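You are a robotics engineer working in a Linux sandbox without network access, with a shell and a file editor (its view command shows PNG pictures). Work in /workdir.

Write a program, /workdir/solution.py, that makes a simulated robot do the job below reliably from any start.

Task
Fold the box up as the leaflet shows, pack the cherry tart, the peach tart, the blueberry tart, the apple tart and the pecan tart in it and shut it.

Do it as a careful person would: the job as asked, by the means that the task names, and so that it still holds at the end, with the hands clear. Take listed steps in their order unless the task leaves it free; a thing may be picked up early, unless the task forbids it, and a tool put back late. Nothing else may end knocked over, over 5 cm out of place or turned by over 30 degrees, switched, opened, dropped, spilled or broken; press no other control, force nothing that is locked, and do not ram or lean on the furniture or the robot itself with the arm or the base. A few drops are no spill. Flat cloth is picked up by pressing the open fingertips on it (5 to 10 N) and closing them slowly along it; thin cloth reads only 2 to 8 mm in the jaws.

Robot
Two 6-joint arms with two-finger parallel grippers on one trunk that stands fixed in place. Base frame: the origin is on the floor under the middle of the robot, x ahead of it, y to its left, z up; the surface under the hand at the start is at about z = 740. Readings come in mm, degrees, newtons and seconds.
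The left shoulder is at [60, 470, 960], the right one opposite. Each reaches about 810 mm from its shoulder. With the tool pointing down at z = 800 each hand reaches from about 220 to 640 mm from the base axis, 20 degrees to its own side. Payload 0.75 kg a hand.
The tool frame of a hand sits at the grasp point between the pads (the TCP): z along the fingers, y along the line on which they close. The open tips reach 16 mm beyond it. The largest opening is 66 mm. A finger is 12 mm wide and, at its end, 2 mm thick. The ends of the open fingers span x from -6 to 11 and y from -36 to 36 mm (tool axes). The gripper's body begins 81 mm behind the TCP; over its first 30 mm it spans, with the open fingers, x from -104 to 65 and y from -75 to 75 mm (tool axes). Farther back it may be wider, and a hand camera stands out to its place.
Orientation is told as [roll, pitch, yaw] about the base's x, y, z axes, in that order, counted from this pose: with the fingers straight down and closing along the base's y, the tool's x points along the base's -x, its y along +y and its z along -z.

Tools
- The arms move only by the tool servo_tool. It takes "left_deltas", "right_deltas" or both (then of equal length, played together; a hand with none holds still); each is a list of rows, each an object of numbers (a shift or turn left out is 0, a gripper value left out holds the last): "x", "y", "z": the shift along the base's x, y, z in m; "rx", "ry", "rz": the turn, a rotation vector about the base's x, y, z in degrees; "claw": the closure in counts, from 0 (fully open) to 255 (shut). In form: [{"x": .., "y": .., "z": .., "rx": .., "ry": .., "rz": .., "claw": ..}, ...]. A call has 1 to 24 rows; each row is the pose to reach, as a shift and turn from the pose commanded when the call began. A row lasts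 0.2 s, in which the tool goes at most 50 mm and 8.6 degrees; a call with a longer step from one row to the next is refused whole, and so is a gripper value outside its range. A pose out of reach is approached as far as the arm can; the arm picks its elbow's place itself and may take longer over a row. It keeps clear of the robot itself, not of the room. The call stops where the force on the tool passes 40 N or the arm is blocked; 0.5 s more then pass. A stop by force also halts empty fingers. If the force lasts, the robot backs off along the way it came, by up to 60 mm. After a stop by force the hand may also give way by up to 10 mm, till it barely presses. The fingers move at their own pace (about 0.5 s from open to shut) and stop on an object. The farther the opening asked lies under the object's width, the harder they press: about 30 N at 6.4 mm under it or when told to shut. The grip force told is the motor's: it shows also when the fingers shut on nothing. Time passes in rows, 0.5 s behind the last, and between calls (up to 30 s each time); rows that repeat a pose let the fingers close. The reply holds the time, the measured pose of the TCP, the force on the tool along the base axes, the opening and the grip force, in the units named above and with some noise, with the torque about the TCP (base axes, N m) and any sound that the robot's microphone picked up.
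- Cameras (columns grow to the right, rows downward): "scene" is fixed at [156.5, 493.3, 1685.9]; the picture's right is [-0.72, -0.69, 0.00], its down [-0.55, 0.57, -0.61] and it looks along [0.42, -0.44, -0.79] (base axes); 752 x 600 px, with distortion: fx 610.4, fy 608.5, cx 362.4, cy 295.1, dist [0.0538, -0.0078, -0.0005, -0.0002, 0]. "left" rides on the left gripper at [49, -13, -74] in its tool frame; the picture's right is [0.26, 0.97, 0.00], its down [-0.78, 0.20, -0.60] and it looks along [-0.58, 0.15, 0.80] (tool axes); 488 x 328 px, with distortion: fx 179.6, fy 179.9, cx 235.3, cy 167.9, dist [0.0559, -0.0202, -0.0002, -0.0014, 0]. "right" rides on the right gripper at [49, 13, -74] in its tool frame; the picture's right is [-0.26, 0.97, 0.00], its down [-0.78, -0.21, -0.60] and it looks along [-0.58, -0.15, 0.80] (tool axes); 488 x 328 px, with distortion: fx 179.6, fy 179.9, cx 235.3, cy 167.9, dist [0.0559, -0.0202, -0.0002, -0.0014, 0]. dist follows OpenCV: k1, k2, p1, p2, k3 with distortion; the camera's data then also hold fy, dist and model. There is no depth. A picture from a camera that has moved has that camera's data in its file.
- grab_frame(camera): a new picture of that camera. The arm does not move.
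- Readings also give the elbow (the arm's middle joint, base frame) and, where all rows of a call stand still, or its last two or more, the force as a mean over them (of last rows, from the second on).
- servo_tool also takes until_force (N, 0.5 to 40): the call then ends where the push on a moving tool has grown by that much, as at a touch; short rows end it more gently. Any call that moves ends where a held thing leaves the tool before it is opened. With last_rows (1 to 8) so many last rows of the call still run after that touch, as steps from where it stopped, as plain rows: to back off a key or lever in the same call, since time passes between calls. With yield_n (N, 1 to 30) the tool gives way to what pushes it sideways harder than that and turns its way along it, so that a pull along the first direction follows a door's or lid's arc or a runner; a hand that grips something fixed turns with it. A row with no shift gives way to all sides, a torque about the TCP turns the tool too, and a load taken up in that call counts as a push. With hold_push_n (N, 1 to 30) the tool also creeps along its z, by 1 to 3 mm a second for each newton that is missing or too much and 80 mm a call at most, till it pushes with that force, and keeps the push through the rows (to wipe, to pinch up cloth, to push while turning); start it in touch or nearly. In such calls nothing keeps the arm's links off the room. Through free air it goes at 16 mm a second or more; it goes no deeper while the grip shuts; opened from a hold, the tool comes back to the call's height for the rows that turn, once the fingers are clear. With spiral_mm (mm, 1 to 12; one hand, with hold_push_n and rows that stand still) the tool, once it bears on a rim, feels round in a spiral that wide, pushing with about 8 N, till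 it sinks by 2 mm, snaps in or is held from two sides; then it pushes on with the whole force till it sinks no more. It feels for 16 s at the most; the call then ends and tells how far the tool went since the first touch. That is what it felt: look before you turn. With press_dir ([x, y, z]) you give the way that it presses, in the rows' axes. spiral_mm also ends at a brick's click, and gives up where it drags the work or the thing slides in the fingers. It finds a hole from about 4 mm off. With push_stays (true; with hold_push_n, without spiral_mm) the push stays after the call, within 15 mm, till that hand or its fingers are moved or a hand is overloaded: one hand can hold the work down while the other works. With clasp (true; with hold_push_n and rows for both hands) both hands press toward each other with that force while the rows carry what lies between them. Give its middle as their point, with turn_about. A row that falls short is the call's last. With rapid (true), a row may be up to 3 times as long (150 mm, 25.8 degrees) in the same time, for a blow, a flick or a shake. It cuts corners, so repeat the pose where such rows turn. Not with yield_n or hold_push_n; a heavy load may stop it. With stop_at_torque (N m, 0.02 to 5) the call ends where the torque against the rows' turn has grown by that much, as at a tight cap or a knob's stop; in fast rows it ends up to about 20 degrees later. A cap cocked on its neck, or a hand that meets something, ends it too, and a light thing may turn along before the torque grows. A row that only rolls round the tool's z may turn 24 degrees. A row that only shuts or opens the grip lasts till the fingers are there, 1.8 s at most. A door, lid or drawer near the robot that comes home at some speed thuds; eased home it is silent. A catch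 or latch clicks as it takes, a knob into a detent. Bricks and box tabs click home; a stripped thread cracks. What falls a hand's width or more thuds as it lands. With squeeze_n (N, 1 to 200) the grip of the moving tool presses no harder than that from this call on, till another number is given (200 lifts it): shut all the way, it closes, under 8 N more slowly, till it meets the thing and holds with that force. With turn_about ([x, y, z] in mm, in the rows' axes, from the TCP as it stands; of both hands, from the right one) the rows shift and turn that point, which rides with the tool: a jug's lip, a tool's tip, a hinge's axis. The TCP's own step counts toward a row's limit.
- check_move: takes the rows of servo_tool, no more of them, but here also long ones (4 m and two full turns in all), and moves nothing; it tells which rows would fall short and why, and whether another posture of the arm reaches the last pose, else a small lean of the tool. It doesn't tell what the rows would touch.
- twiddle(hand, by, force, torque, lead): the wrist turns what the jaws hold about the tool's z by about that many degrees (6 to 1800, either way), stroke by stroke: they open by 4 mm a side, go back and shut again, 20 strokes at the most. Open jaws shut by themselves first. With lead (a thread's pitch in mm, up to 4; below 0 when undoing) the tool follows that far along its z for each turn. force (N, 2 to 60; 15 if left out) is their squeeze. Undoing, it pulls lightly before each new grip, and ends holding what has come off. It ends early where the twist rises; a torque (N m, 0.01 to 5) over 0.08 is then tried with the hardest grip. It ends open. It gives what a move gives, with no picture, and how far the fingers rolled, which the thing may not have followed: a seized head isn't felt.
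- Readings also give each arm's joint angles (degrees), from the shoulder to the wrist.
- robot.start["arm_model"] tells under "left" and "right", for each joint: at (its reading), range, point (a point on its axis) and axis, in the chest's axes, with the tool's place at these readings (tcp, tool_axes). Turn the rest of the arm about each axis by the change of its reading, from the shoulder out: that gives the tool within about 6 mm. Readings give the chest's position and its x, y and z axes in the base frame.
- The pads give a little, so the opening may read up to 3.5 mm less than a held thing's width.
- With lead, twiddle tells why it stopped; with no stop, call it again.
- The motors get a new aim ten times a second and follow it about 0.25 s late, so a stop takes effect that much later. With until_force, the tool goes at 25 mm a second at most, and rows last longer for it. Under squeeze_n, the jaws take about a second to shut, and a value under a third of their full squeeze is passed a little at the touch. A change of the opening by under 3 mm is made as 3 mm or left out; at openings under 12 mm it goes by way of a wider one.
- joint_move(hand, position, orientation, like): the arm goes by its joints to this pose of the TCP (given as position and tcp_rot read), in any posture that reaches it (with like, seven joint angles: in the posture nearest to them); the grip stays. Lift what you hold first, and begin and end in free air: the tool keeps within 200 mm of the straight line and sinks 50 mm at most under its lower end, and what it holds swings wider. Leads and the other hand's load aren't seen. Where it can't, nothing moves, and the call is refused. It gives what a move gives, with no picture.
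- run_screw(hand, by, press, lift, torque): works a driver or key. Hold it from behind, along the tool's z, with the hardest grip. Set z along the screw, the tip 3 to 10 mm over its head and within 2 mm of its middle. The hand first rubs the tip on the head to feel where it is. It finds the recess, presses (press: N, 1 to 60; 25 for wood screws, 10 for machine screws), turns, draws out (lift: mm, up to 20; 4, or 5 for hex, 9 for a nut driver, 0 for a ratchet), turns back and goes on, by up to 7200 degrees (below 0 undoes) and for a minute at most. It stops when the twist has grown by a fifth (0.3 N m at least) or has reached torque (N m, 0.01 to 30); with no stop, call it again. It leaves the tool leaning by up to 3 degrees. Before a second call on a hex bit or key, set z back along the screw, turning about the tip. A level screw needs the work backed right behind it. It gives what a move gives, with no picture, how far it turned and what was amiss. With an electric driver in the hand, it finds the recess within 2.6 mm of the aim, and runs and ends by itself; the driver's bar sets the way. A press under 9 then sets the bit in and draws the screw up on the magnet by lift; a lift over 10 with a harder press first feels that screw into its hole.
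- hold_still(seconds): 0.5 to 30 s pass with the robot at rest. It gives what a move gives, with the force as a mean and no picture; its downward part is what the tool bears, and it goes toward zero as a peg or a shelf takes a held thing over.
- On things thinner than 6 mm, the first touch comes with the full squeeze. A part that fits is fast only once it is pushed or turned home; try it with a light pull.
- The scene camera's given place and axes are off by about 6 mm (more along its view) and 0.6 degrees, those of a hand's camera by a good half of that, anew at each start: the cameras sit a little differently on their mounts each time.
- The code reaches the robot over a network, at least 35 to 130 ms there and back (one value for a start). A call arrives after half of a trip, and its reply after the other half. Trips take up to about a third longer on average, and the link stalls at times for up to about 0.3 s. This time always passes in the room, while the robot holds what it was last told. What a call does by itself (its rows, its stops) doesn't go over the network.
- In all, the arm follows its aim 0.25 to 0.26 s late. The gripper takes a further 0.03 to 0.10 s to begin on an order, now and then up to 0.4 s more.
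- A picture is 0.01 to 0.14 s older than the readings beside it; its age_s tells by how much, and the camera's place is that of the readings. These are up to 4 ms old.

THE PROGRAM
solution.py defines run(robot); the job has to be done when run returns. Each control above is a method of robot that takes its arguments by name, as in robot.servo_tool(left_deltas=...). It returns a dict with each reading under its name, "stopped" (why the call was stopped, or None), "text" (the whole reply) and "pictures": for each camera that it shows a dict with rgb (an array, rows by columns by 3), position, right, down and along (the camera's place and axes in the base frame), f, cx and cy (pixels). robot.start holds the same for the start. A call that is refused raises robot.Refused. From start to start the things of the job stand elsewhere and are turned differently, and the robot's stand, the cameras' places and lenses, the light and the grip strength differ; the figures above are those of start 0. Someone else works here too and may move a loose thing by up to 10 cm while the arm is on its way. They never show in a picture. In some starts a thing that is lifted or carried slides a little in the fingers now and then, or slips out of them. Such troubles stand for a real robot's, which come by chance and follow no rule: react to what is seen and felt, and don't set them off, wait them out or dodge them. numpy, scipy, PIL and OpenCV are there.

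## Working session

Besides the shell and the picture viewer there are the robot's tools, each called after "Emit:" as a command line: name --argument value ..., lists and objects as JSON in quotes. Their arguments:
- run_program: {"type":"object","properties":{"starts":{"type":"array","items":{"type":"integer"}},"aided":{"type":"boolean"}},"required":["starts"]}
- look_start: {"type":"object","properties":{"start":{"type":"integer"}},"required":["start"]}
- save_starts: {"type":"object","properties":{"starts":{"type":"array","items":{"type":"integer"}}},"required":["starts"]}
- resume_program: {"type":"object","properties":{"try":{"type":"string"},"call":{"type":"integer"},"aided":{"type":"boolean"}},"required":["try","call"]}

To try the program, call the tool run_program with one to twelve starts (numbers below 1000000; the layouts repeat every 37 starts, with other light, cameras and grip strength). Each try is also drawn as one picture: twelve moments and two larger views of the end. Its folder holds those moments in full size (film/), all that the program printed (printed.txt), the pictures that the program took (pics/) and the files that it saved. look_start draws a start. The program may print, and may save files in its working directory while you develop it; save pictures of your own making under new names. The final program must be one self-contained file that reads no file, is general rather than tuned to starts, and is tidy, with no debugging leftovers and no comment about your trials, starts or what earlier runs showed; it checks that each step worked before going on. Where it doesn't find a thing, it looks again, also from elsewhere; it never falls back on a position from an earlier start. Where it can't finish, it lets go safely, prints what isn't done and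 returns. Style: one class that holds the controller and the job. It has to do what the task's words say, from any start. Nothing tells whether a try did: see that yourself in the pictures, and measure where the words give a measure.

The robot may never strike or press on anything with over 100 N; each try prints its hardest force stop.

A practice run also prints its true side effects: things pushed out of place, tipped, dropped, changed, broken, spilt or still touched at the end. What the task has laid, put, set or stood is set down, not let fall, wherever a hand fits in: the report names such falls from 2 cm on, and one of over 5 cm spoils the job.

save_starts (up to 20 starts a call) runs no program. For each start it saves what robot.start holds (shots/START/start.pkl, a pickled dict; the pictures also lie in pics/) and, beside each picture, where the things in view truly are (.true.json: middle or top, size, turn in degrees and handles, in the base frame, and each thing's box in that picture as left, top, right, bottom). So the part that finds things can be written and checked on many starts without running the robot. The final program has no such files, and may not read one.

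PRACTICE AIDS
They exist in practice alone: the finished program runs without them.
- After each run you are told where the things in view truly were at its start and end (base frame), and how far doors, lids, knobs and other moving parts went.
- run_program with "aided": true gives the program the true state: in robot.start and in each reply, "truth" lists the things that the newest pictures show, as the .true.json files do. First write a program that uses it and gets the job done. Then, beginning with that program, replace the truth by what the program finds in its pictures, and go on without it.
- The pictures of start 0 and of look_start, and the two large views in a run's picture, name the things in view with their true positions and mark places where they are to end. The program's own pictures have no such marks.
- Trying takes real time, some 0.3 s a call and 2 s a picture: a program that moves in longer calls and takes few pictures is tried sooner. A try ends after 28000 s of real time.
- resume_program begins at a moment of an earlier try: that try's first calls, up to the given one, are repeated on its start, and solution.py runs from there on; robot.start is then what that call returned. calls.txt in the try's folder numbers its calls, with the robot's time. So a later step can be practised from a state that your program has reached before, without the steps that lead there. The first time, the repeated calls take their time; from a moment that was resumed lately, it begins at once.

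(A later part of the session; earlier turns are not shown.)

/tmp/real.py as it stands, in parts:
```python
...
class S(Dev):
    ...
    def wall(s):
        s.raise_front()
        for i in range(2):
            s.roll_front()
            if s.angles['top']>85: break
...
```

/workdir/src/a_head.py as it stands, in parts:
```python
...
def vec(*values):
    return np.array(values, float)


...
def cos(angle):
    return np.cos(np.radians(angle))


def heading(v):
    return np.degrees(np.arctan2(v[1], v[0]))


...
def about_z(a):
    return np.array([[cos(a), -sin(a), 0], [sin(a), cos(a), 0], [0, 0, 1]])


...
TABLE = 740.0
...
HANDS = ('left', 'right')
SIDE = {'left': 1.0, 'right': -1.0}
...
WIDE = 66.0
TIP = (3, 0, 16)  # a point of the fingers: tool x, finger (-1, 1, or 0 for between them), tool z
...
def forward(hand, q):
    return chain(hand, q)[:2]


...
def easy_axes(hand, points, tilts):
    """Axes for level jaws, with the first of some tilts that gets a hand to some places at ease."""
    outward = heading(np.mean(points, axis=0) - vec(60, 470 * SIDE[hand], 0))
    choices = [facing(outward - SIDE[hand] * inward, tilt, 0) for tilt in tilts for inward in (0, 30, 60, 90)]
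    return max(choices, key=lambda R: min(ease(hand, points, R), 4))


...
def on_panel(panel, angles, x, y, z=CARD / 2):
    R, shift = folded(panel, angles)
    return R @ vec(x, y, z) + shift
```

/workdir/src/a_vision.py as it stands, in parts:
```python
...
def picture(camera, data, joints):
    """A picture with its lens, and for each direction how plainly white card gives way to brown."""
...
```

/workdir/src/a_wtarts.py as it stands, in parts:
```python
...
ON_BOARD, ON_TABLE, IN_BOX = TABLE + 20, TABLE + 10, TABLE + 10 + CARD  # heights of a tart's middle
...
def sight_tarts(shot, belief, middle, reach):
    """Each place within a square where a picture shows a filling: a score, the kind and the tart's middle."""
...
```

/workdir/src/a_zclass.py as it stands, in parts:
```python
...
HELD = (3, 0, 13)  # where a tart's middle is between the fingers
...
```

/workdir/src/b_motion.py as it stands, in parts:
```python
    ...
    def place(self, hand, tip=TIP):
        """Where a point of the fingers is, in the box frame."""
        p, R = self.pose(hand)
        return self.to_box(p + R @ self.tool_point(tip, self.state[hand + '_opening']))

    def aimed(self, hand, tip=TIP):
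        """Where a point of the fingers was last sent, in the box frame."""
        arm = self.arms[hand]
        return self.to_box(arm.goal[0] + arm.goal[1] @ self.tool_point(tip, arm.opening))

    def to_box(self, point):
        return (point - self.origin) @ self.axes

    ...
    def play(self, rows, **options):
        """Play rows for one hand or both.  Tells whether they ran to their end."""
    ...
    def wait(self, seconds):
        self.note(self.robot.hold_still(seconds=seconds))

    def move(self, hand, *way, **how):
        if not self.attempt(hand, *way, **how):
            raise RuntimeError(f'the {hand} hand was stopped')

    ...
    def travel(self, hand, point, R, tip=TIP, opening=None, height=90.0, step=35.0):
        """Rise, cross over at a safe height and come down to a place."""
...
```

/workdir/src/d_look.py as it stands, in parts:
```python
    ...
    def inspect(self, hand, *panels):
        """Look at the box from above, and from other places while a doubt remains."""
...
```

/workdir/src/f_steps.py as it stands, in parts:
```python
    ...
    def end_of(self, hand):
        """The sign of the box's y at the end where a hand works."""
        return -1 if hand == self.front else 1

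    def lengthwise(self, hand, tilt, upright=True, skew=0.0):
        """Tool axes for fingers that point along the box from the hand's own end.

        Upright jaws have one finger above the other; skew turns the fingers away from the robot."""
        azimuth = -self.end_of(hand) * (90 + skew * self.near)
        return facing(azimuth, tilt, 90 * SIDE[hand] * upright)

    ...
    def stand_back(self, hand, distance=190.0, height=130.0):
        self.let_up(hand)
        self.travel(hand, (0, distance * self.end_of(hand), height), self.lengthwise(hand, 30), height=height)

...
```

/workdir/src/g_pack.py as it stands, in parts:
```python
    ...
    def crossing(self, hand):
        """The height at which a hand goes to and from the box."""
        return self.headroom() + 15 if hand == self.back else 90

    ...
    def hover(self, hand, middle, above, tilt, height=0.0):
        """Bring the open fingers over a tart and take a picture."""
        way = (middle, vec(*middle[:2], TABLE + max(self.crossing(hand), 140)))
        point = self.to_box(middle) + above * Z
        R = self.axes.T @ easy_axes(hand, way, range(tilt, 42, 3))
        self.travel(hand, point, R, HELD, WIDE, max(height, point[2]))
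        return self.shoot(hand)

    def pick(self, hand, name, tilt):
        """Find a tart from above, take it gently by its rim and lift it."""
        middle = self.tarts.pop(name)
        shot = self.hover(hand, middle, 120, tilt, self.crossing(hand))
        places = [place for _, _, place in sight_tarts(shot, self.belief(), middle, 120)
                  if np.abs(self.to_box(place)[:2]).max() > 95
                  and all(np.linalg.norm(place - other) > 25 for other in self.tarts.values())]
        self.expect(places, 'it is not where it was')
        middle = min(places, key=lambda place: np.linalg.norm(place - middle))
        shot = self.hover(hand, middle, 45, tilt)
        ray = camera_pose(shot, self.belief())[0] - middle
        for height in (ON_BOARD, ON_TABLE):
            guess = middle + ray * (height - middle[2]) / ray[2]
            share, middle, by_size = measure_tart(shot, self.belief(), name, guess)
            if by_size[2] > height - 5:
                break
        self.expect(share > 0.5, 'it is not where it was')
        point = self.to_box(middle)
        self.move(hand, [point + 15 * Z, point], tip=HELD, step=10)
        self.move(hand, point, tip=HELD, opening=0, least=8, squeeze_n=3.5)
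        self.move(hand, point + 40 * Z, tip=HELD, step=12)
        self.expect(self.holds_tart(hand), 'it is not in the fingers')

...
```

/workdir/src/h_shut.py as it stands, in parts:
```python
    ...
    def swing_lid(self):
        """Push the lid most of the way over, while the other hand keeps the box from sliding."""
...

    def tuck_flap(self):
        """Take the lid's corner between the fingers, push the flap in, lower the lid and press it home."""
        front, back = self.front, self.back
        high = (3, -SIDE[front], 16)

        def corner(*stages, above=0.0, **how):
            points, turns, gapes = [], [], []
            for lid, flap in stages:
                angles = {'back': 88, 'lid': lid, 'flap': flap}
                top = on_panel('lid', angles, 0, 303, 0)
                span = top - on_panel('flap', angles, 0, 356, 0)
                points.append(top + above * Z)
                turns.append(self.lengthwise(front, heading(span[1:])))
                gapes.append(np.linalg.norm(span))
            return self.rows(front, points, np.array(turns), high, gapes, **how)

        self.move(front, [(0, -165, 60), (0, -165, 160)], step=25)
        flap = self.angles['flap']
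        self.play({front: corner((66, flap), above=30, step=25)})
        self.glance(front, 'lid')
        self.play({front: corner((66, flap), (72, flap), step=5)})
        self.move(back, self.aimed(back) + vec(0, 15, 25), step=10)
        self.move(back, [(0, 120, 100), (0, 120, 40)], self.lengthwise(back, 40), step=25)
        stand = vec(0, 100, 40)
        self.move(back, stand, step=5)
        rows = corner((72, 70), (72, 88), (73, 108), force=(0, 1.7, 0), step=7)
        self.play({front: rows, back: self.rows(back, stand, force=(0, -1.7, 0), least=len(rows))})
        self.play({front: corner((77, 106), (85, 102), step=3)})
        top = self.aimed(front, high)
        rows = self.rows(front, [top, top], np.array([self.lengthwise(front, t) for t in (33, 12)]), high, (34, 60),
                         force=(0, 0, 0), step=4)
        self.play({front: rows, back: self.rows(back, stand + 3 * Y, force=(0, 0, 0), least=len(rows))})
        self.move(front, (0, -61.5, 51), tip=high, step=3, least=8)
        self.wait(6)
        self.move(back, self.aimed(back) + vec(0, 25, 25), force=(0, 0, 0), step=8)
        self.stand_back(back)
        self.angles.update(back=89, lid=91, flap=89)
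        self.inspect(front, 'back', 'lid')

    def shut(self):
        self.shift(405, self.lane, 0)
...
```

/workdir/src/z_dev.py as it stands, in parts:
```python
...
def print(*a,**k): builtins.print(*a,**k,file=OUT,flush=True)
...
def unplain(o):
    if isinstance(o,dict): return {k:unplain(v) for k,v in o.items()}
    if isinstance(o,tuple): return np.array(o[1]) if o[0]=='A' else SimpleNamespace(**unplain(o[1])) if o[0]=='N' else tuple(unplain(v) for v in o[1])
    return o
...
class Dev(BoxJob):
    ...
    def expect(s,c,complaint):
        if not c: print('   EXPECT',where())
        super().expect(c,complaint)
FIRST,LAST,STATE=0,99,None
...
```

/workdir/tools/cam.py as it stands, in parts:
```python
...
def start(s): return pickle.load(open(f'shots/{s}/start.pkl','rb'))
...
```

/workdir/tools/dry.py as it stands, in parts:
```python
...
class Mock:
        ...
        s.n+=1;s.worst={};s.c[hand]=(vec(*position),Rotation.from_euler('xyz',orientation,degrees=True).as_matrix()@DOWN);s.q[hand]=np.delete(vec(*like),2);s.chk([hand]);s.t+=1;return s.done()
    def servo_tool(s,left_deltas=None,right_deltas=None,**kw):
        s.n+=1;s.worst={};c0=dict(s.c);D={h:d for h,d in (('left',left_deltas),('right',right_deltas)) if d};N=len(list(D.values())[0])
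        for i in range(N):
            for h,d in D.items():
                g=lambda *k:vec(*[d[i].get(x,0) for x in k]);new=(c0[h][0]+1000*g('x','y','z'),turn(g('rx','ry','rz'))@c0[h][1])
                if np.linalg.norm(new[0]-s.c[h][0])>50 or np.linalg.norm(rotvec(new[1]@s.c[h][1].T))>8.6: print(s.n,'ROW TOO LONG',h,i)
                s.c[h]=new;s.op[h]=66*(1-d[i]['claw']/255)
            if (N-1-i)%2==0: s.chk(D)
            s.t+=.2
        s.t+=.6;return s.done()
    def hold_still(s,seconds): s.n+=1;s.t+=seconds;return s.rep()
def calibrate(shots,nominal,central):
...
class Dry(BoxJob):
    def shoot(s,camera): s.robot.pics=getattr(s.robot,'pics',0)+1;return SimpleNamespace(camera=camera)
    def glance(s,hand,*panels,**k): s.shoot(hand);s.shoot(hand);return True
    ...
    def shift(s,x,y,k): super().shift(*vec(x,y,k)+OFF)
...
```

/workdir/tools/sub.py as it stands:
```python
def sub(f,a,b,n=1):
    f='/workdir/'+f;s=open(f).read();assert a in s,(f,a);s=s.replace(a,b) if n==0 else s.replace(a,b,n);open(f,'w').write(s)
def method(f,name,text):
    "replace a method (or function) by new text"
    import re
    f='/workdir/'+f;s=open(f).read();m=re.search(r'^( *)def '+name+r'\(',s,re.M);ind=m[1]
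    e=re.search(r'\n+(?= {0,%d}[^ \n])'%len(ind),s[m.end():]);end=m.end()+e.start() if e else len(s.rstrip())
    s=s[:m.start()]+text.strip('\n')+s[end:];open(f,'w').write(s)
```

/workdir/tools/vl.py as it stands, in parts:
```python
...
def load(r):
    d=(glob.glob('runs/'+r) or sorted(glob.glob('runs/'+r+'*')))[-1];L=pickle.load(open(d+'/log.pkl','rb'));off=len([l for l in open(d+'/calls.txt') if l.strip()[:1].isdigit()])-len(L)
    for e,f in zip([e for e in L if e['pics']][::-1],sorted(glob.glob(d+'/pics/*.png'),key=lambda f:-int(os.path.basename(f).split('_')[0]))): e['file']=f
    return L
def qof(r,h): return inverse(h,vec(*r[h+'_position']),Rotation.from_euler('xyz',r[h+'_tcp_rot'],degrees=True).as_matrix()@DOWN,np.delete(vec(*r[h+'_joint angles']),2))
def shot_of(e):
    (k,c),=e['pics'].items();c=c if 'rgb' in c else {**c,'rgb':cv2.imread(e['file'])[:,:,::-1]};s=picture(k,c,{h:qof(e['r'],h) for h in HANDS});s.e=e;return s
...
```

```bash
cd /workdir && grep -E "^box|tart|EXPECT" runs/067_start12/out.txt | cut -c1-260; python3 - <<'E'
exec(open('tools/vl.py').read())
d='runs/067_start12';L=load(d[5:]);M=pickle.load(open(d+'/marks.pkl','rb'));B=L[M[1][1]]['belief']
P=[e for e in L if e['pics']][:5]
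print({t['name']:t['centre'] for e in P for t in e['truth'] if 'tart' in t['name']})
for e in P:
    shot=shot_of(e)
    print(shot.camera,[(round(float(s[0]),2),s[1],s[2][:2].round().tolist()) for hand,side in SIDE.items() if shot.camera in(hand,'scene') for s in sight_tarts(shot,B,vec(500,300*side,ON_BOARD),400)])
E
```

```text
box [365.9 -70.3 169.7] bias [ 1.5  0.3 -0.7 -4.5  1.1  2.5] [ 1.2  0.2 -0.3 -2.7 -0.7  3.5] tarts {'che': [448, -498], 'pea': [539, -486], 'blu': [625, -464], 'pec': [372, 414]}
== 11 pack the cherry tart call 510 t 916 box [358.  -0. 178.] lane 20
== 12 pack the peach tart call 548 t 980 box [407.  15. 180.] lane 20
== 13 pack the blueberry tart call 567 t 1011 box [407.  15. 180.] lane 20
== 14 pack the apple tart call 586 t 1042 box [407.  15. 180.] lane 20
== 15 pack the pecan tart call 623 t 1092 box [407.  15. 180.] lane 20
{'cherry tart': [444.0, -499.0, 760.0], 'peach tart': [533.0, -487.0, 760.0], 'blueberry tart': [621.0, -467.0, 760.0], 'apple tart': [441.0, 477.0, 760.0], 'pecan tart': [371.0, 414.0, 760.0]}
left [(1.45, 'apple', [440.0, 478.0]), (1.74, 'pecan', [372.0, 414.0])]
right [(1.83, 'cherry', [448.0, -498.0]), (1.67, 'peach', [538.0, -487.0]), (1.71, 'pecan', [448.0, -498.0]), (1.44, 'pecan', [625.0, -466.0])]
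left [(1.3, 'apple', [441.0, 478.0])]
right [(1.87, 'cherry', [448.0, -498.0]), (1.76, 'peach', [538.0, -486.0]), (1.69, 'blueberry', [624.0, -466.0]), (1.74, 'pecan', [448.0, -498.0]), (1.44, 'pecan', [624.0, -466.0])]
scene [(1.6, 'pecan', [372.0, 416.0]), (1.76, 'cherry', [447.0, -496.0]), (1.67, 'peach', [537.0, -484.0]), (1.76, 'blueberry', [625.0, -464.0]), (1.72, 'pecan', [447.0, -497.0]), (1.36, 'pecan', [625.0, -464.0])]
```

```bash
cd /workdir; cat > tools/tk.py <<'E'
"tuck statistics"
import sys;a=sys.argv[1:];exec(open('tools/vl.py').read());np.set_printoptions(precision=0,suppress=True)
rows=[]
for d in sorted(sum((glob.glob('runs/'+x+'*') for x in a),[])):
    try: L=load(d[5:])
    except Exception: continue
    I=[i for i,e in enumerate(L) if e['where'].startswith('tuck_flap') and e['kind']=='servo_tool']
    if not I: continue
    w=next((i for i in range(I[0],len(L)) if L[i]['kind']=='hold_still'),None)
    if w is None: continue
    h='left' if cos(L[w]['belief']['box'][2])<0 else 'right';o=[]
    for i in range(w-4,w):
        e=L[i];B=e['belief'];A=e['arms'][h];p,R=forward(h,qof(e['r'],h)+B['bias',h]);M=about_z(B['box'][2]);g=A['goal'][0]+A['goal'][1]@TIP
        er=(p+R@TIP-g)@M;F=vec(*e['r'][h+'_force'])@M;o.append('e(%4.1f %4.1f) F(%3.0f %3.0f)'%(er[1],er[2],F[1],F[2]))
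    j=next(i for i in range(w,len(L)) if L[i]['kind']=='pic');j=next(i for i in range(j,len(L)) if L[i]['kind']!='pic');B2=L[j]['belief']
    s=((B2['box']-B['box'])*(1,1,0))@M
    rows.append((s[1],d[5:].replace('start',''),*o,'back %.0f lid %.0f'%(B2['back'],B2['lid'])))
for r in sorted(rows): print('%4.0f %-8s'%r[:2],*r[2:],sep=' | ')
E
python3 tools/tk.py 064 067 068
```

```text
 -35 068_255  | e(-1.0 -3.8) F( -3   3) | e( 2.4  4.8) F( -8  15) | e(-0.6 -4.9) F( -5   2) | e( 3.4 12.8) F( -6  33) | back 80 lid 95
 -26 068_293  | e(-1.6 -2.7) F( -4   4) | e( 2.2  5.0) F( -6  14) | e(-0.8 -3.1) F( -4   2) | e( 2.9 14.0) F( -6  33) | back 86 lid 89
 -20 068_140  | e( 0.4  0.2) F( -3   3) | e( 4.2  6.2) F( -4  10) | e( 2.4  0.8) F( -4   1) | e( 0.3 -0.2) F(  2   3) | back 86 lid 96
 -16 064_15   | e(-0.5 -3.4) F( -3   3) | e( 2.3  5.8) F(-10  16) | e( 1.3 -2.9) F( -4   1) | e(-0.3 -2.7) F(  2   3) | back 89 lid 93
 -13 067_24   | e( 1.0  0.8) F( -3   3) | e( 3.2  5.4) F( -5   9) | e( 2.6  1.1) F( -5   1) | e( 1.4  0.8) F(  2   3) | back 87 lid 94
 -12 068_372  | e( 0.7  0.9) F( -4   3) | e( 3.9  5.4) F( -4   9) | e( 1.4  1.1) F( -4   2) | e( 1.1  0.3) F(  1   3) | back 87 lid 95
  -8 068_179  | e( 0.6  1.4) F( -4   3) | e( 2.2  4.7) F( -4   6) | e( 0.8  1.4) F( -4   2) | e( 0.2  0.4) F(  0   2) | back 89 lid 92
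  -7 067_19   | e( 0.6  1.8) F( -3   4) | e( 3.4  4.8) F( -6   8) | e( 0.9  0.2) F( -4   2) | e( 0.7  0.9) F(  1   3) | back 89 lid 90
  -6 068_518  | e( 1.0  2.2) F( -3   3) | e( 4.2  4.9) F( -4  10) | e( 1.3  1.4) F( -5   2) | e( 1.4  1.6) F(  2   3) | back 88 lid 93
  -6 068_331  | e( 1.1  1.1) F( -3   3) | e( 4.5  5.6) F( -5  12) | e( 1.0  0.2) F( -5   2) | e( 0.3  0.7) F(  2   3) | back 88 lid 93
  -6 067_26   | e( 0.5  0.6) F( -2   3) | e( 2.6  4.4) F( -4   5) | e( 0.7  1.0) F( -5   1) | e( 1.8  1.9) F(  1   3) | back 89 lid 91
  -5 068_503  | e( 0.7  1.9) F( -3   3) | e( 2.2  3.9) F( -5   7) | e( 1.6  1.0) F( -4   1) | e( 0.6  0.4) F(  1   3) | back 89 lid 92
  -5 067_18   | e( 1.2  2.2) F( -3   4) | e( 3.3  6.0) F( -5  10) | e( 1.0  0.8) F( -4   1) | e(-0.4  1.3) F(  2   4) | back 88 lid 92
  -4 064_17   | e( 1.7  1.4) F( -3   3) | e( 4.6  4.3) F( -3   8) | e( 2.2  0.3) F( -6   2) | e( 1.3  0.0) F(  2   3) | back 88 lid 93
  -4 067_14   | e( 0.6 -0.7) F( -5   4) | e( 2.6  5.0) F( -6   9) | e( 2.0  0.6) F( -5   1) | e( 0.8  0.1) F(  2   3) | back 89 lid 93
  -3 067_12   | e(-0.1  0.9) F( -4   4) | e( 3.7  5.2) F( -4   8) | e( 0.9  1.1) F( -4   2) | e( 1.2  0.6) F(  2   3) | back 89 lid 92
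  -3 064_13   | e(-0.1 -1.5) F( -4   3) | e( 4.0  3.9) F( -4   6) | e( 2.0  0.7) F( -5   1) | e( 0.8  1.1) F(  2   3) | back 88 lid 94
  -2 067_21   | e( 0.6  0.4) F( -3   4) | e( 3.6  5.6) F( -6  10) | e( 0.7  0.8) F( -4   1) | e(-1.1 -1.2) F( -0   3) | back 88 lid 93
  -2 064_1    | e( 0.2 -0.7) F( -4   2) | e( 4.2  5.7) F( -5  11) | e( 2.1  2.2) F( -2   2) | e(-0.4 -0.4) F(  1   3) | back 88 lid 94
  -1 064_7    | e( 1.2  1.3) F( -3   3) | e( 4.1  5.1) F( -4  11) | e( 1.6  1.1) F( -4   2) | e( 0.9  0.8) F(  2   3) | back 88 lid 92
  -1 068_450  | e(-0.0 -0.9) F( -3   3) | e( 2.9  4.1) F( -7   9) | e( 3.0  1.1) F( -4   2) | e( 1.5  0.7) F(  2   3) | back 89 lid 92
  -1 068_369  | e( 1.1  0.8) F( -3   2) | e( 2.5  4.4) F( -5   8) | e( 2.8  1.4) F( -3   1) | e( 1.1  0.3) F(  1   3) | back 89 lid 92
  -1 067_10   | e( 0.1  0.1) F( -3   4) | e( 3.8  4.6) F( -4  10) | e( 1.4 -0.2) F( -3   2) | e( 1.0  0.6) F(  1   3) | back 88 lid 93
  -1 067_28   | e( 2.5  0.0) F( -3   5) | e( 3.3  3.3) F( -5   7) | e( 0.8  0.0) F( -5   2) | e( 1.0  1.6) F(  3   3) | back 89 lid 91
  -0 067_11   | e( 1.0  0.5) F( -3   3) | e( 4.1  5.4) F( -3   9) | e( 1.5  1.2) F( -3   2) | e( 1.7  0.7) F(  1   2) | back 88 lid 93
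  -0 067_20   | e( 0.7  1.8) F( -4   4) | e( 4.4  5.3) F( -3  10) | e( 1.8  0.5) F( -4   2) | e( 0.4  0.3) F(  2   3) | back 89 lid 92
   0 064_27   | e( 0.3  0.7) F( -3   3) | e( 4.0  4.5) F( -3   8) | e( 2.6  1.0) F( -3   2) | e( 0.9  0.9) F(  1   3) | back 89 lid 92
   0 064_9    | e( 1.1  0.6) F( -4   3) | e( 4.0  5.0) F( -3  10) | e( 2.5  0.7) F( -5   2) | e( 1.1  0.6) F(  2   2) | back 89 lid 92
   0 064_30   | e( 0.7  0.4) F( -3   3) | e( 2.3  4.7) F( -4   8) | e( 2.4  1.1) F( -3   2) | e( 0.1  0.9) F(  1   2) | back 91 lid 91
   0 068_412  | e( 1.3 -0.6) F( -2   3) | e( 4.2  4.8) F( -2   8) | e( 1.8  1.0) F( -3   2) | e( 1.0  0.2) F(  1   3) | back 88 lid 93
   1 067_25   | e( 1.0  0.8) F( -3   4) | e( 3.4  5.0) F( -5   8) | e( 1.3  1.2) F( -4   1) | e( 0.6 -0.1) F(  0   4) | back 89 lid 92
```

```bash
cd /workdir && for d in runs/064_* runs/067_*; do echo -n "${d#runs/} "; sed -n '/== 16/,$p' $d/out.txt | grep inspect | tail -1 | grep -oE "back=[0-9/]+ lid=[0-9/]+"; done | tr '\n' ';'; echo; sed -n 60,140p src/f_steps.py; cat tools/rs.py tools/mk.sh tools/final.sh tools/all.sh
```

```text
064_start1 back=88/88 lid=94/94;064_start13 back=88/88 lid=94/94;064_start15 back=89/88 lid=93/94;064_start17 back=88/88 lid=93/94;064_start27 back=89/87 lid=92/93;064_start30 back=91/87 lid=91/93;064_start7 back=88/87 lid=92/93;064_start9 back=89/87 lid=92/93;067_start10 back=88/88 lid=93/94;067_start11 back=88/87 lid=93/93;067_start12 back=89/88 lid=92/94;067_start14 back=89/88 lid=93/94;067_start18 back=88/87 lid=92/94;067_start19 back=89/87 lid=90/93;067_start20 back=89/88 lid=92/94;067_start21 back=88/88 lid=93/94;067_start24 back=87/88 lid=94/94;067_start25 back=89/88 lid=92/94;067_start26 back=89/87 lid=91/93;067_start28 back=89/87 lid=91/93;
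        hand, grip = self.front, vec(0, -91.5, 42)
        R = self.lengthwise(hand, 4)
        self.make_way(hand)
        self.let_up(hand)
        self.approach(hand, grip, R, GRASP, 34, height=100)
        self.move(hand, grip, tip=GRASP, opening=0, least=6, squeeze_n=20)
        rows = []
        for box in self.stages_to(goal):
            self.set_frame(*box)
            rows.append(self.rows(hand, grip + 2 * Z, R, GRASP)[-1])
        self.play({hand: rows})
        self.attempt(hand, grip, tip=GRASP)
        self.release(hand, 34)

    def shift(self, x, y, skew):
        """Bring the box to a place, square to the robot but for a skew that turns its front end inward."""
        goal = vec(x, y, 90 + (90 + skew) * self.near)
        for attempt in range(3):
            if np.hypot(*self.box[:2] - goal[:2]) < 12 and abs(wrap(goal[2] - self.box[2])) < 3:
                return
            if self.angles['front'] < 10:
                self.slide_blank(goal)
            else:
                self.slide_tray(goal)
            self.inspect(self.front)
        self.expect(np.hypot(*self.box[:2] - goal[:2]) < 25, 'the box does not slide to its place')

    def make_way(self, hand):
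        """Take the other hand away from the box, unless it is clear of it."""
        other = HANDS[hand == 'left']
        if abs(self.aimed(other)[1]) < 180 or self.aimed(other)[2] < 50:
            self.stand_back(other, 200 if other == self.front else 400, self.headroom() + 15)

    def choose_lane(self, front_end, back_end, best):
        """Choose the y at which to keep the box, so that its ends stay clear of the tarts and their boards."""
        def merit(y):
            places = [(middle[:2] - (400, y)) * -self.near for middle in self.tarts.values()]
            room = [np.linalg.norm(place - np.clip(place, (-110, front_end), (110, back_end))) for place in places]
            return min([70, *room]) - abs(y * self.near - best) / 20

        self.lane = max(np.arange(-20, 141, 5) * self.near, key=merit)

    def slip_beneath(self, hand, x, y):
        """Get a lower finger under a flat panel's edge while the other hand tips the box up by a side."""
        other, k, end = HANDS[hand == 'left'], self.near, self.end_of(hand)
        low, R = (3, SIDE[hand], 16), self.lengthwise(other, 32, upright=False)
        self.stand_back(hand, abs(y) + 20, 80)
        self.let_up(other)
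        grip, pivot, tipped = vec(91.5 * k, -30 * end, 34), vec(-91.5 * k, 0, 0), about_y(-7 * k)
        self.approach(other, grip + 45 * Z, R, GRASP, 56, height=85)
        self.travel(hand, (x, y + 12 * end, 14), self.lengthwise(hand, 42), low, WIDE, height=60)
        self.move(other, grip, tip=GRASP, step=15)
        self.move(other, grip, tip=GRASP, opening=0, least=4)
        self.move(other, pivot + tipped @ (grip - pivot), tipped @ R, GRASP, step=5)
        self.move(hand, [(x, y + 10 * end, 5), (x, y - 8 * end, 5), (x, y - 15 * end, 11)], tip=low, step=5)
        self.attempt(other, grip, R, GRASP, step=5)
        self.move(other, grip, tip=GRASP, opening=50, least=2)
        self.hold(other, looking=False)
        return low

    # ---- Folding ----

    def lift_ear(self, k):
        """Pick a flat front ear up by friction on its edge and get the lower finger under it."""
        hand, ear, edge = self.front, ('front ear', k), (113 * k, -152.2)
        low = (3, SIDE[hand], 16)
        for attempt in range(6):
            spot, height = vec(edge[0], edge[1] - 1, 0), 11 if attempt and self.aimed(hand)[2] < 80 else 80
            self.approach(hand, spot - 5 * Y + 11 * Z, self.lengthwise(hand, 9), low, WIDE, height)
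            self.move(hand, spot - 5 * Y + 3 * Z, tip=low, step=3)
            spot[2] = self.touch_down(hand, low)
            self.move(hand, spot, tip=low, step=1)
            self.move(hand, spot, tip=low, force=3.5 * Y, least=4)
            self.move(hand, spot + 2 * Z, tip=low, step=0.3)
            arc = [spot + 58.7 * vec(0, 1 - cos(a), sin(a)) for a in np.linspace(5, 32, 5)]
            self.move(hand, arc, tip=low, force=vec(0, 2.6, -1), step=1.7)
            self.wait(1)
            self.move(hand, spot + vec(0, -12, 20), self.lengthwise(hand, 30), low, force=(0, 0, 0), step=5)
            self.angles[ear] = 8
            self.look(hand, ear)
            if self.angles[ear] > 5:
"rs.py run stage [last] | rs.py run c=CALL [last]: write dev/state.py with the controller's state at a stage's start, or after a look (CALL = its last picture)"
import sys,glob,pickle,re,numpy as np
from types import SimpleNamespace
_z=open('/workdir/src/z_dev.py').read();exec(_z[_z.index('def plain'):_z.index('def unplain')])
run=(glob.glob('/workdir/runs/'+sys.argv[1]) or sorted(glob.glob('/workdir/runs/'+sys.argv[1]+'*')))[-1];L=pickle.load(open(run+'/log.pkl','rb'));marks=pickle.load(open(run+'/marks.pkl','rb'))
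if '=' in sys.argv[2]:
    n=int(sys.argv[2][2:]);k,_,S=[m for m in marks if m[1]<=n][-1];e=L[n-1];B=L[n]['belief'];assert e['kind']=='pic'
    S.update(plain(dict(state=e['r'],arms={h:SimpleNamespace(**a) for h,a in e['arms'].items()},box=B['box'],angles={p:B[p] for p in S['angles']})))
else:
    k=int(sys.argv[2]);(_,n,S),=[m for m in marks if m[0]==k]
total=len([l for l in open(run+'/calls.txt') if re.match(r'\s*\d',l)])
open('/workdir/dev/state.py','w').write(f'FIRST={k}\nLAST={sys.argv[3] if len(sys.argv)>3 else 99}\nSTATE='+repr(S)+'\n');print(run.split('/')[-1],'call',total-len(L)+n)
#!/bin/bash
# mk.sh [dev/state.py ...] : build with the dev harness
cd /workdir; cat src/[a-y]_*.py src/z_dev.py "$@" | sed "s/hand cannot reach its place')/hand cannot reach its place ' + str(asked.round()) + where())/" > solution.py; python3 -m pyflakes solution.py 2>/dev/null | head
#!/bin/bash
cd /workdir; { cat src/[a-y]_*.py; printf '\n\ndef run(robot):\n    BoxJob(robot).run()\n'; } > solution.py; python3 -m pyflakes solution.py; python3 -m py_compile solution.py; wc -l solution.py
#!/bin/bash
cd /workdir; (python3 tools/dry.py "$@" $(seq 0 2 36) > /tmp/d0 & python3 tools/dry.py "$@" $(seq 1 2 36) > /tmp/d1; wait); sort -n /tmp/d0 /tmp/d1 | grep -v '\] $' | cut -c1-220
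```

```bash
cd /workdir && python3 - <<'E'
exec(open('tools/sub.py').read())
method('src/g_pack.py','hover','''    def hover(self, hand, middle, tilt, distance=0.0, height=0.0):
        """Bring the open fingers over a tart, or some way short of that, and take a picture."""
        way = (middle, vec(*middle[:2], TABLE + max(self.crossing(hand), 140)))
        R = self.axes.T @ easy_axes(hand, way, range(tilt, 42, 3))
        point = self.to_box(middle) + 45 * Z - distance * R[:, 2]
        self.travel(hand, point, R, HELD, WIDE, max(height, point[2]))
        return self.shoot(hand)
''')
sub('src/g_pack.py',"self.hover(hand, middle, 120, tilt, self.crossing(hand))","self.hover(hand, middle, tilt, 85, self.crossing(hand))")
sub('src/g_pack.py',"""        self.expect(places, 'it is not where it was')
        middle = min(places, key=lambda place: np.linalg.norm(place - middle))
        shot = self.hover(hand, middle, 45, tilt)""","""        middle = min(places, key=lambda place: np.linalg.norm(place - middle), default=middle)
        shot = self.hover(hand, middle, tilt)""")
s=open('src/h_shut.py').read()
s=s[:s.index('    def tuck_flap')]+'''    def tuck_flap(self):
        """Take the lid's corner between the fingers, push the flap in and lower the lid until the flap is inside."""
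        front, back = self.front, self.back
        high = (3, -SIDE[front], 16)

        def corner(*stages, above=0.0, **how):
            points, turns, gapes = [], [], []
            for lid, flap in stages:
                angles = {'back': 88, 'lid': lid, 'flap': flap}
                top = on_panel('lid', angles, 0, 303, 0)
                span = top - on_panel('flap', angles, 0, 356, 0)
                points.append(top + above * Z)
                turns.append(self.lengthwise(front, heading(span[1:])))
                gapes.append(np.linalg.norm(span))
            return self.rows(front, points, np.array(turns), high, gapes, **how)

        self.move(front, [(0, -165, 60), (0, -165, 160)], step=25)
        flap = self.angles['flap']
        self.play({front: corner((66, flap), above=30, step=25)})
        self.glance(front, 'lid')
        self.play({front: corner((66, flap), (72, flap), step=5)})
        self.move(back, self.aimed(back) + vec(0, 15, 25), step=10)
        self.move(back, [(0, 120, 100), (0, 120, 40)], self.lengthwise(back, 40), step=25)
        stand = vec(0, 100, 40)
        self.move(back, stand, step=5)
        rows = corner((72, 70), (72, 88), (73, 108), force=(0, 1.7, 0), step=7)
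        self.play({front: rows, back: self.rows(back, stand, force=(0, -1.7, 0), least=len(rows))})
        self.play({front: corner((77, 106), (85, 102), step=3)})
        top = vec(*self.aimed(front, high)[:2], self.place(front, high)[2])
        rows = self.rows(front, [top, top], np.array([self.lengthwise(front, t) for t in (27, 3)]), high, (34, 60),
                         force=(0, 0, 0), step=4)
        self.play({front: rows, back: self.rows(back, stand + 3 * Y, force=(0, 0, 0), least=len(rows))})

    def square_up(self):
        """Push the back wall of a box that is nearly shut upright, against the other hand."""
        front, back = self.front, self.back
        ends = {hand: self.end_of(hand) * Y for hand in HANDS}
        for hand, end in ends.items():
            self.travel(hand, 130 * end + 40 * Z, self.lengthwise(hand, 45), opening=0, height=110)
        self.play({hand: self.rows(hand, 100 * end + 40 * Z, force=-2 * end, step=4) for hand, end in ends.items()})
        self.play({hand: self.rows(hand, 103 * end + 40 * Z, force=(0, 0, 0), least=3) for hand, end in ends.items()})
        self.move(front, [(0, -120, 45), (0, -120, 100)], step=15)
        self.move(front, (0, -61.5, 90), self.lengthwise(front, 3), (3, -SIDE[front], 16), 60, step=15)

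    def press_lid(self):
        """Press the lid down level with one fingertip, while the other hand stands behind the back wall."""
        front, back = self.front, self.back
        self.move(front, (0, -61.5, 51), tip=(3, -SIDE[front], 16), step=3, least=8)
        self.wait(6)
        self.move(back, self.aimed(back) + vec(0, 25, 25), force=(0, 0, 0), step=8)
        self.stand_back(back)
        self.angles.update(back=89, lid=91, flap=89)
        self.inspect(front, 'back', 'lid')

    def gape(self):
        """By how many degrees the lid stands up from level."""
        return 180 - self.angles['back'] - self.angles['lid']

    def shut(self):
        self.shift(405, self.lane, 0)
        if self.gape() > 12:
            self.swing_lid()
            self.tuck_flap()
        else:
            self.square_up()
        self.press_lid()
        self.expect(self.gape() < 2.5 and self.angles['back'] > 84, 'the lid does not stay shut')
'''
open('src/h_shut.py','w').write(s)
E
cat tools/dry.py | head -60
```

```text
"dry run of the job on an ideal robot: reach, row limits, clearances.  dry.py [d=dx,dy,dyaw] starts"
import sys,pickle,os,glob,traceback,numpy as np
sys.path.insert(0,'/workdir/tools');from lay import layouts
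src=''.join(open(f).read() for f in sorted(glob.glob('/workdir/src/[a-y]_*.py'))).replace("hand cannot reach its place')","hand cannot reach its place', asked.round())")
exec(compile(src,'solution.py','exec'));LEAF=pickle.load(open('/workdir/v/leaf.pkl','rb'));LAY=layouts()
from scipy.spatial import cKDTree
kw=dict(a.split('=') for a in sys.argv[1:] if '=' in a);OFF=vec(*map(float,kw.get('d','0,0,0').split(',')))
def boxpts(lo,hi,d=14):
    ax=[np.linspace(a,b,max(2,int((b-a)/d)+2)) for a,b in zip(lo,hi)];P=np.stack(np.meshgrid(*ax),-1).reshape(-1,3)
    return P[((P==lo)|(P==hi)).any(1)]
BODY={h:np.vstack([boxpts((-32,-75,-115),(32,75,-78)),boxpts((-25,-25,-200),(25,25,-115)),boxpts((-112,-25,-125),(-60,25,-80)),boxpts((-60,-15,-140),(-25,15,-110)),boxpts((38,-12-13*SIDE[h],-95),(65,12-13*SIDE[h],-72))]) for h in HANDS}
FING=vec(*[(x,y,16-75*t) for t in np.linspace(0,1,10) for x in (-2-16*t,3,8+20*t) for y in (0,2+26*t)])
def handpts(h,op): return np.vstack([BODY[h],FING+(0,op/2,0),(FING+(0,op/2,0))*(1,-1,1)])
LIM=dict(z=5,m=1,w=8,b=3,g=20,l=12,t=12,c=4,x=int(kw.get('x',9)))
class Mock:
    Refused=ValueError
    def __init__(s,n):
        s.start=start=pickle.load(open(f'/workdir/shots/{n}/start.pkl','rb'));s.q={h:np.delete(vec(*start[h+'_joint angles']),2) for h in HANDS};s.c={h:forward(h,s.q[h]-slack(h,s.q[h])[0]) for h in HANDS};s.op={h:66 for h in HANDS};s.t=0;s.n=0;s.found={}
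        C=LEAF[n];s.leaf=(C[0],np.array([unit(C[1]-C[0]),unit(C[3]-C[0]),np.cross(unit(C[1]-C[0]),unit(C[3]-C[0]))]).T)
        s.tarts={k[:-5]:vec(*t['centre']) for k,t in LAY[n].items() if k.endswith('tart')}
        if n==36: s.tarts.update(cherry=vec(330,-560,760),peach=vec(370,-480,760))
    def rep(s):
        r=dict(stopped=None,text='',time_s=round(s.t,1),pictures={})
        for h in HANDS:
            q=s.q[h];p,R=forward(h,q)
            r.update({h+'_joint angles':list(np.insert(q,2,0)),h+'_position':list(p),h+'_tcp_rot':list(Rotation.from_matrix(R@DOWN).as_euler('xyz',degrees=True)),h+'_force':[0,0,0],h+'_opening':s.op[h],h+'_grasp_force':0})
        return r
    def chk(s,hands):
        W={};m=lambda k,v:s.worst.__setitem__(k,min(s.worst.get(k,999),round(v)));j=s.job
        for h in HANDS:
            qa=inverse(h,*s.c[h],s.q[h]);sag,f=slack(h,qa);q=np.clip(s.q[h],qa+sag-f,qa+sag+f);s.q[h]=q
            p,R,P,_=chain(h,q);loc=handpts(h,s.op[h]);w=loc@R.T+p;W[h]=np.vstack([w,np.linspace(P[2],P[3],20)])
            if h not in hands: continue
            body=loc[:,2]<-50
            m('z'+h[0],w[body,2].min()-740);m('m'+h[0],min((qa-JOINT_MIN).min(),(JOINT_MAX-qa).min()));m('w'+h[0],abs(qa[4]));m('beam'+h[0],np.maximum(w[:,0]-165,w[:,2]-875).min())
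            l=(w-s.leaf[0])@s.leaf[1];m('leaf'+h[0],(np.linalg.norm(l-np.clip(l,0,(421,302,0)),axis=1)).min())
            if any(f.name=='swing' for f in traceback.extract_stack()) and j.box[0]:
                pb=j.to_box(w);PL=placed(j.angles);m('x'+h[0],min(((pb-PL[1][o])@PL[0][o]@pl[:,:3].T-pl[:,3]).max(1).min() for o,pl,_ in SOLIDS))
            for t in j.tarts.values():
                d=w-t;m('tart'+h[0],np.hypot(np.maximum(np.hypot(*d[:,:2].T)-25,0),np.maximum(d[:,2]-10,0)).min())
        if np.linalg.norm(W['left'][0]-W['right'][0])<500: m('gap',cKDTree(W['left']).query(W['right'])[0].min())
    def done(s):
        fr=[f for f in traceback.extract_stack() if f.filename=='solution.py' and f.name not in('call','send','play','move','swing','travel','<genexpr>','<listcomp>','take_over','run','attempt','follow','steps','approach','press','hold','achieve')]
        for k,v in s.worst.items():
            if v<LIM[k[0]] and not(k[0]=='z' and fr[-1].name=='let_up'):
                key=f'{fr[-1].name}:{k}';s.found[key]=min(s.found.get(key,999),v)
        return s.rep()
    def joint_move(s,hand,position,orientation,like=None):
        s.n+=1;s.worst={};s.c[hand]=(vec(*position),Rotation.from_euler('xyz',orientation,degrees=True).as_matrix()@DOWN);s.q[hand]=np.delete(vec(*like),2);s.chk([hand]);s.t+=1;return s.done()
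    def servo_tool(s,left_deltas=None,right_deltas=None,**kw):
        s.n+=1;s.worst={};c0=dict(s.c);D={h:d for h,d in (('left',left_deltas),('right',right_deltas)) if d};N=len(list(D.values())[0])
        for i in range(N):
            for h,d in D.items():
                g=lambda *k:vec(*[d[i].get(x,0) for x in k]);new=(c0[h][0]+1000*g('x','y','z'),turn(g('rx','ry','rz'))@c0[h][1])
                if np.linalg.norm(new[0]-s.c[h][0])>50 or np.linalg.norm(rotvec(new[1]@s.c[h][1].T))>8.6: print(s.n,'ROW TOO LONG',h,i)
                s.c[h]=new;s.op[h]=66*(1-d[i]['claw']/255)
            if (N-1-i)%2==0: s.chk(D)
            s.t+=.2
        s.t+=.6;return s.done()
    def hold_still(s,seconds): s.n+=1;s.t+=seconds;return s.rep()
```

```bash
cd /workdir && python3 - <<'E'
exec(open('tools/sub.py').read())
sub('src/h_shut.py',"""        self.shift(405, self.lane, 0)
        if self.gape() > 12:
            self.swing_lid()""","""        if self.gape() > 20:
            self.shift(405, self.lane, 0)
            self.swing_lid()""")
sub('src/z_dev.py',"""def run(robot):
""","""STATES=[]
def run(robot):
    global FIRST,LAST,STATE
    if STATES: FIRST,LAST,STATE=min(STATES,key=lambda s:np.abs(vec(*unplain(s[2])['state']['left_joint angles'],*unplain(s[2])['state']['right_joint angles'],unplain(s[2])['state']['time_s'])-vec(*robot.start['left_joint angles'],*robot.start['right_joint angles'],robot.start['time_s'])).sum())
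""")
E
cat > tools/rm.sh <<'E'
#!/bin/bash
# rm.sh "RUN STAGE [LAST]" ... : several resume states in dev/states.py
cd /workdir; : > dev/states.py
for a in "$@"; do python3 tools/rs.py $a; cat dev/state.py >> dev/states.py; echo 'STATES.append((FIRST,LAST,STATE))' >> dev/states.py; done
E
chmod +x tools/rm.sh; sed -n 60,100p tools/dry.py; time tools/all.sh
```

```text
    def hold_still(s,seconds): s.n+=1;s.t+=seconds;return s.rep()
def calibrate(shots,nominal,central):
    b=LAY[N]['box'];return {**nominal,'box':vec(*b['centre'][:2],b['yaw'])},0
def sight_tarts(shot,belief,middle,reach): return [(1,k,t) for k,t in M.tarts.items() if np.abs(t-middle).max()<reach]
def measure_tart(shot,belief,name,middle): return 1,middle,middle
def camera_pose(shot,belief): return vec(0,0,2000),None
class Dry(BoxJob):
    def shoot(s,camera): s.robot.pics=getattr(s.robot,'pics',0)+1;return SimpleNamespace(camera=camera)
    def glance(s,hand,*panels,**k): s.shoot(hand);s.shoot(hand);return True
    def holds_tart(s,hand): return s.arms[hand].opening==0
    def count_in(s,hand,name): s.packed[name]=s.aimed(hand,HELD)[:2];return True
    def choose_lane(s,*a): super().choose_lane(*a);s.sites=getattr(s,'sites',[])+[int(s.lane)]
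    def shift(s,x,y,k): super().shift(*vec(x,y,k)+OFF)
    def achieve(s,name,step,panels):
        try: step();return True
        except RuntimeError as e:
            fr=[f for f in traceback.extract_tb(e.__traceback__) if f.name not in('run','move','play','command','<dictcomp>','send','swing','steps','attempt','travel','follow')][-1]
            s.robot.found[f'EXC {fr.name}:{src.split(chr(10))[fr.lineno-1].strip()[:70]}']=e.args[-1];return False
import builtins
for N in [int(a) for a in sys.argv[1:] if '=' not in a] or range(37):
    M=Mock(N);j=Dry(M);M.job=j;print=lambda *a:None;j.run();print=builtins.print
    print(N,j.sites,*([M.n,M.pics,round(M.t)] if 'v' in kw else []),' '.join(f'{k}={v}' for k,v in M.found.items()),flush=True)
1 [140, 100] inspect:gap=11 fold_wing:gap=13
8 [140, 105] inspect:gap=11 fold_wing:gap=13
15 [135, 80] inspect:gap=15 fold_wing:gap=17
real	2m13.603s
user	4m16.593s
sys	0m0.907s
```

```bash
cd /workdir && tools/rm.sh "068_start255 16" "068_start293 16" "068_start255 c=654" "068_start293 c=661" "068_start217 11" && tools/mk.sh dev/states.py
```

```text
068_start255 call 626
068_start293 call 631
068_start255 call 654
068_start293 call 661
068_start217 call 528
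```

Emit:
resume_program --try "068_start255" --call 626 --aided true

```text
start 255: the program ran to its end; ended at 1158 s after 37 calls; force stops 0; side effects: none; picture: runs/069_start255/film.png
truly, at the start (base frame, mm): box middle [365.0, 39.0, 741.0], turned -157.0 degrees; cherry tart middle [373.0, -398.0, 760.0], turned -101.0 degrees; box inside top [365.0, 37.0, 743.0], turned -157.0 degrees; peach tart middle [461.0, -420.0, 760.0], turned -61.0 degrees; blueberry tart middle [550.0, -434.0, 760.0], turned -21.0 degrees; apple tart middle [439.0, 451.0, 760.0], turned 63.0 degrees; pecan tart middle [516.0, 505.0, 760.0], turned 103.0 degrees; box front wall middle [318.0, 150.0, 741.0], turned to -0.0 degrees (shut 90.0, open 0.0); box wall top middle [307.0, 175.0, 741.0], turned to -0.0 degrees (shut 90.0, open 0.0); box inner wall middle [297.0, 200.0, 741.0], turned to 0.0 degrees (shut 90.0, open 0.0); box right front ear middle [211.0, 107.0, 741.0], turned to -0.0 degrees (shut 90.0, open 0.0); box left front ear middle [424.0, 196.0, 741.0], turned to -0.0 degrees (shut 90.0, open 0.0); box right side middle [258.0, -6.0, 741.0], turned to 0.0 degrees (shut 90.0, open 0.0); box left side middle [471.0, 83.0, 741.0], turned to 0.0 degrees (shut 90.0, open 0.0); box right back ear middle [305.0, -117.0, 741.0], turned to 0.0 degrees (shut 90.0, open 0.0); box right lid wing middle [360.0, -223.0, 741.0], turned to 0.0 degrees (shut 90.0, open 0.0)
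truly, at the end (base frame, mm): box inside top [398.0, 28.0, 743.0], turned -178.0 degrees; cooling board middle [461.0, -417.0, 745.0], turned -101.0 degrees; box wall top middle [395.0, 123.0, 790.0], turned to 85.3 degrees (shut 90.0, open 0.0); cooling board middle [478.0, 487.0, 745.0], turned -57.0 degrees; box front wall middle [395.0, 126.0, 766.0], turned to 89.4 degrees (shut 90.0, open 0.0); box inner wall middle [395.0, 119.0, 766.0], turned to 93.8 degrees (shut 90.0, open 0.0); box lid flap middle [395.0, 115.0, 763.0], turned to 85.2 degrees (shut 90.0, open 0.0); box back wall middle [401.0, -68.0, 766.0], turned to 87.5 degrees (shut 90.0, open 0.0); box lid middle [398.0, 22.0, 786.0], turned to 94.5 degrees (shut 90.0, open 0.0); box right side middle [306.0, 26.0, 766.0], turned to 89.6 degrees (shut 90.0, open 0.0); box right lid wing middle [312.0, 22.0, 767.0], turned to 93.2 degrees (shut 90.0, open 0.0); box left side middle [489.0, 32.0, 766.0], turned to 89.9 degrees (shut 90.0, open 0.0)
truly, parts that move: box front wall turns from 90 (shut) to 0 (open) degrees: -0 at the start, -3.1 to 90.6 on the way, 89.4 at the end; box wall top turns from 90 (shut) to 0 (open) degrees: -0 at the start, -0 to 97.5 on the way, 85.3 at the end; box inner wall turns from 90 (shut) to 0 (open) degrees: 0 at the start, 0 to 109.9 on the way, 93.8 at the end; box right front ear turns from 90 (shut) to 0 (open) degrees: -0 at the start, -46.1 to 147.6 on the way, 89.8 at the end; box left front ear turns from 90 (shut) to 0 (open) degrees: -0 at the start, -54.4 to 151.5 on the way, 89.6 at the end; box right side turns from 90 (shut) to 0 (open) degrees: 0 at the start, 0 to 150.9 on the way, 89.6 at the end; box left side turns from 90 (shut) to 0 (open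) degrees: 0 at the start, 0 to 153.5 on the way, 89.9 at the end; box right back ear turns from 90 (shut) to 0 (open) degrees: 0 at the start, -45.4 to 150.3 on the way, 89.6 at the end
```

Emit:
resume_program --try "068_start293" --call 661 --aided true

```text
start 293: the program ran to its end; ended at 1190 s after 9 calls; force stops 0; side effects: none; picture: runs/070_start293/film.png
truly, at the start (base frame, mm): box middle [474.0, -2.0, 741.0], turned 163.0 degrees; cherry tart middle [321.0, -443.0, 760.0], turned -99.0 degrees; box inside top [474.0, -4.0, 743.0], turned 163.0 degrees; peach tart middle [410.0, -462.0, 760.0], turned -59.0 degrees; blueberry tart middle [499.0, -472.0, 760.0], turned -19.0 degrees; apple tart middle [501.0, 378.0, 760.0], turned -38.0 degrees; pecan tart middle [540.0, 292.0, 760.0], turned 2.0 degrees; box lid flap middle [374.0, -335.0, 741.0], turned to 0.0 degrees (shut 90.0, open 0.0); box lid middle [406.0, -229.0, 741.0], turned to 0.0 degrees (shut 90.0, open 0.0); box right side middle [363.0, 31.0, 741.0], turned to 0.0 degrees (shut 90.0, open 0.0); box right lid wing middle [304.0, -201.0, 741.0], turned to 0.0 degrees (shut 90.0, open 0.0); box left lid wing middle [507.0, -262.0, 741.0], turned to 0.0 degrees (shut 90.0, open 0.0); box right back ear middle [329.0, -84.0, 741.0], turned to 0.0 degrees (shut 90.0, open 0.0); cooling board middle [410.0, -459.0, 745.0], turned -99.0 degrees; box right front ear middle [399.0, 148.0, 741.0], turned to -0.0 degrees (shut 90.0, open 0.0); box back wall middle [439.0, -118.0, 741.0], turned to -0.0 degrees (shut 90.0, open 0.0)
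truly, at the end (base frame, mm): box middle [397.0, 50.0, 741.0], turned -179.0 degrees; box inside top [397.0, 49.0, 743.0], turned -179.0 degrees; blueberry tart middle [356.0, -1.0, 753.0], turned 74.0 degrees; box wall top middle [396.0, 144.0, 789.0], turned to 91.3 degrees (shut 90.0, open 0.0); cooling board middle [521.0, 336.0, 745.0], turned -158.0 degrees; box lid flap middle [396.0, 135.0, 787.0], turned to 90.0 degrees (shut 90.0, open 0.0); cooling board middle [410.0, -459.0, 745.0], turned -99.0 degrees; box front wall middle [396.0, 147.0, 766.0], turned to 89.4 degrees (shut 90.0, open 0.0); box inner wall middle [396.0, 140.0, 766.0], turned to 87.9 degrees (shut 90.0, open 0.0); box right front ear middle [334.0, 143.0, 766.0], turned to 89.6 degrees (shut 90.0, open 0.0); box left front ear middle [459.0, 144.0, 766.0], turned to 89.6 degrees (shut 90.0, open 0.0); box lid middle [397.0, 42.0, 798.0], turned to 87.6 degrees (shut 90.0, open 0.0); box back wall middle [398.0, -48.0, 766.0], turned to 86.9 degrees (shut 90.0, open 0.0); box right lid wing middle [312.0, 46.0, 780.0], turned to 94.2 degrees (shut 90.0, open 0.0); box right back ear middle [334.0, -44.0, 766.0], turned to 89.4 degrees (shut 90.0, open 0.0); box right side middle [305.0, 49.0, 766.0], turned to 89.5 degrees (shut 90.0, open 0.0)
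truly, parts that move: box lid flap turns from 90 (shut) to 0 (open) degrees: 0 at the start, -17.3 to 117.7 on the way, 90 at the end; box lid turns from 90 (shut) to 0 (open) degrees: 0 at the start, -2.7 to 87.7 on the way, 87.6 at the end; box right side turns from 90 (shut) to 0 (open) degrees: 0 at the start, 0 to 151.9 on the way, 89.5 at the end; box right lid wing turns from 90 (shut) to 0 (open) degrees: 0 at the start, 0 to 163.7 on the way, 94.2 at the end; box left lid wing turns from 90 (shut) to 0 (open) degrees: 0 at the start, -0.3 to 155.9 on the way, 91.9 at the end; box right back ear turns from 90 (shut) to 0 (open) degrees: 0 at the start, -49.4 to 150.3 on the way, 89.4 at the end; box right front ear turns from 90 (shut) to 0 (open) degrees: -0 at the start, -50 to 149.6 on the way, 89.6 at the end; box back wall turns from 90 (shut) to 0 (open) degrees: -0 at the start, -0 to 90.5 on the way, 86.9 at the end
```

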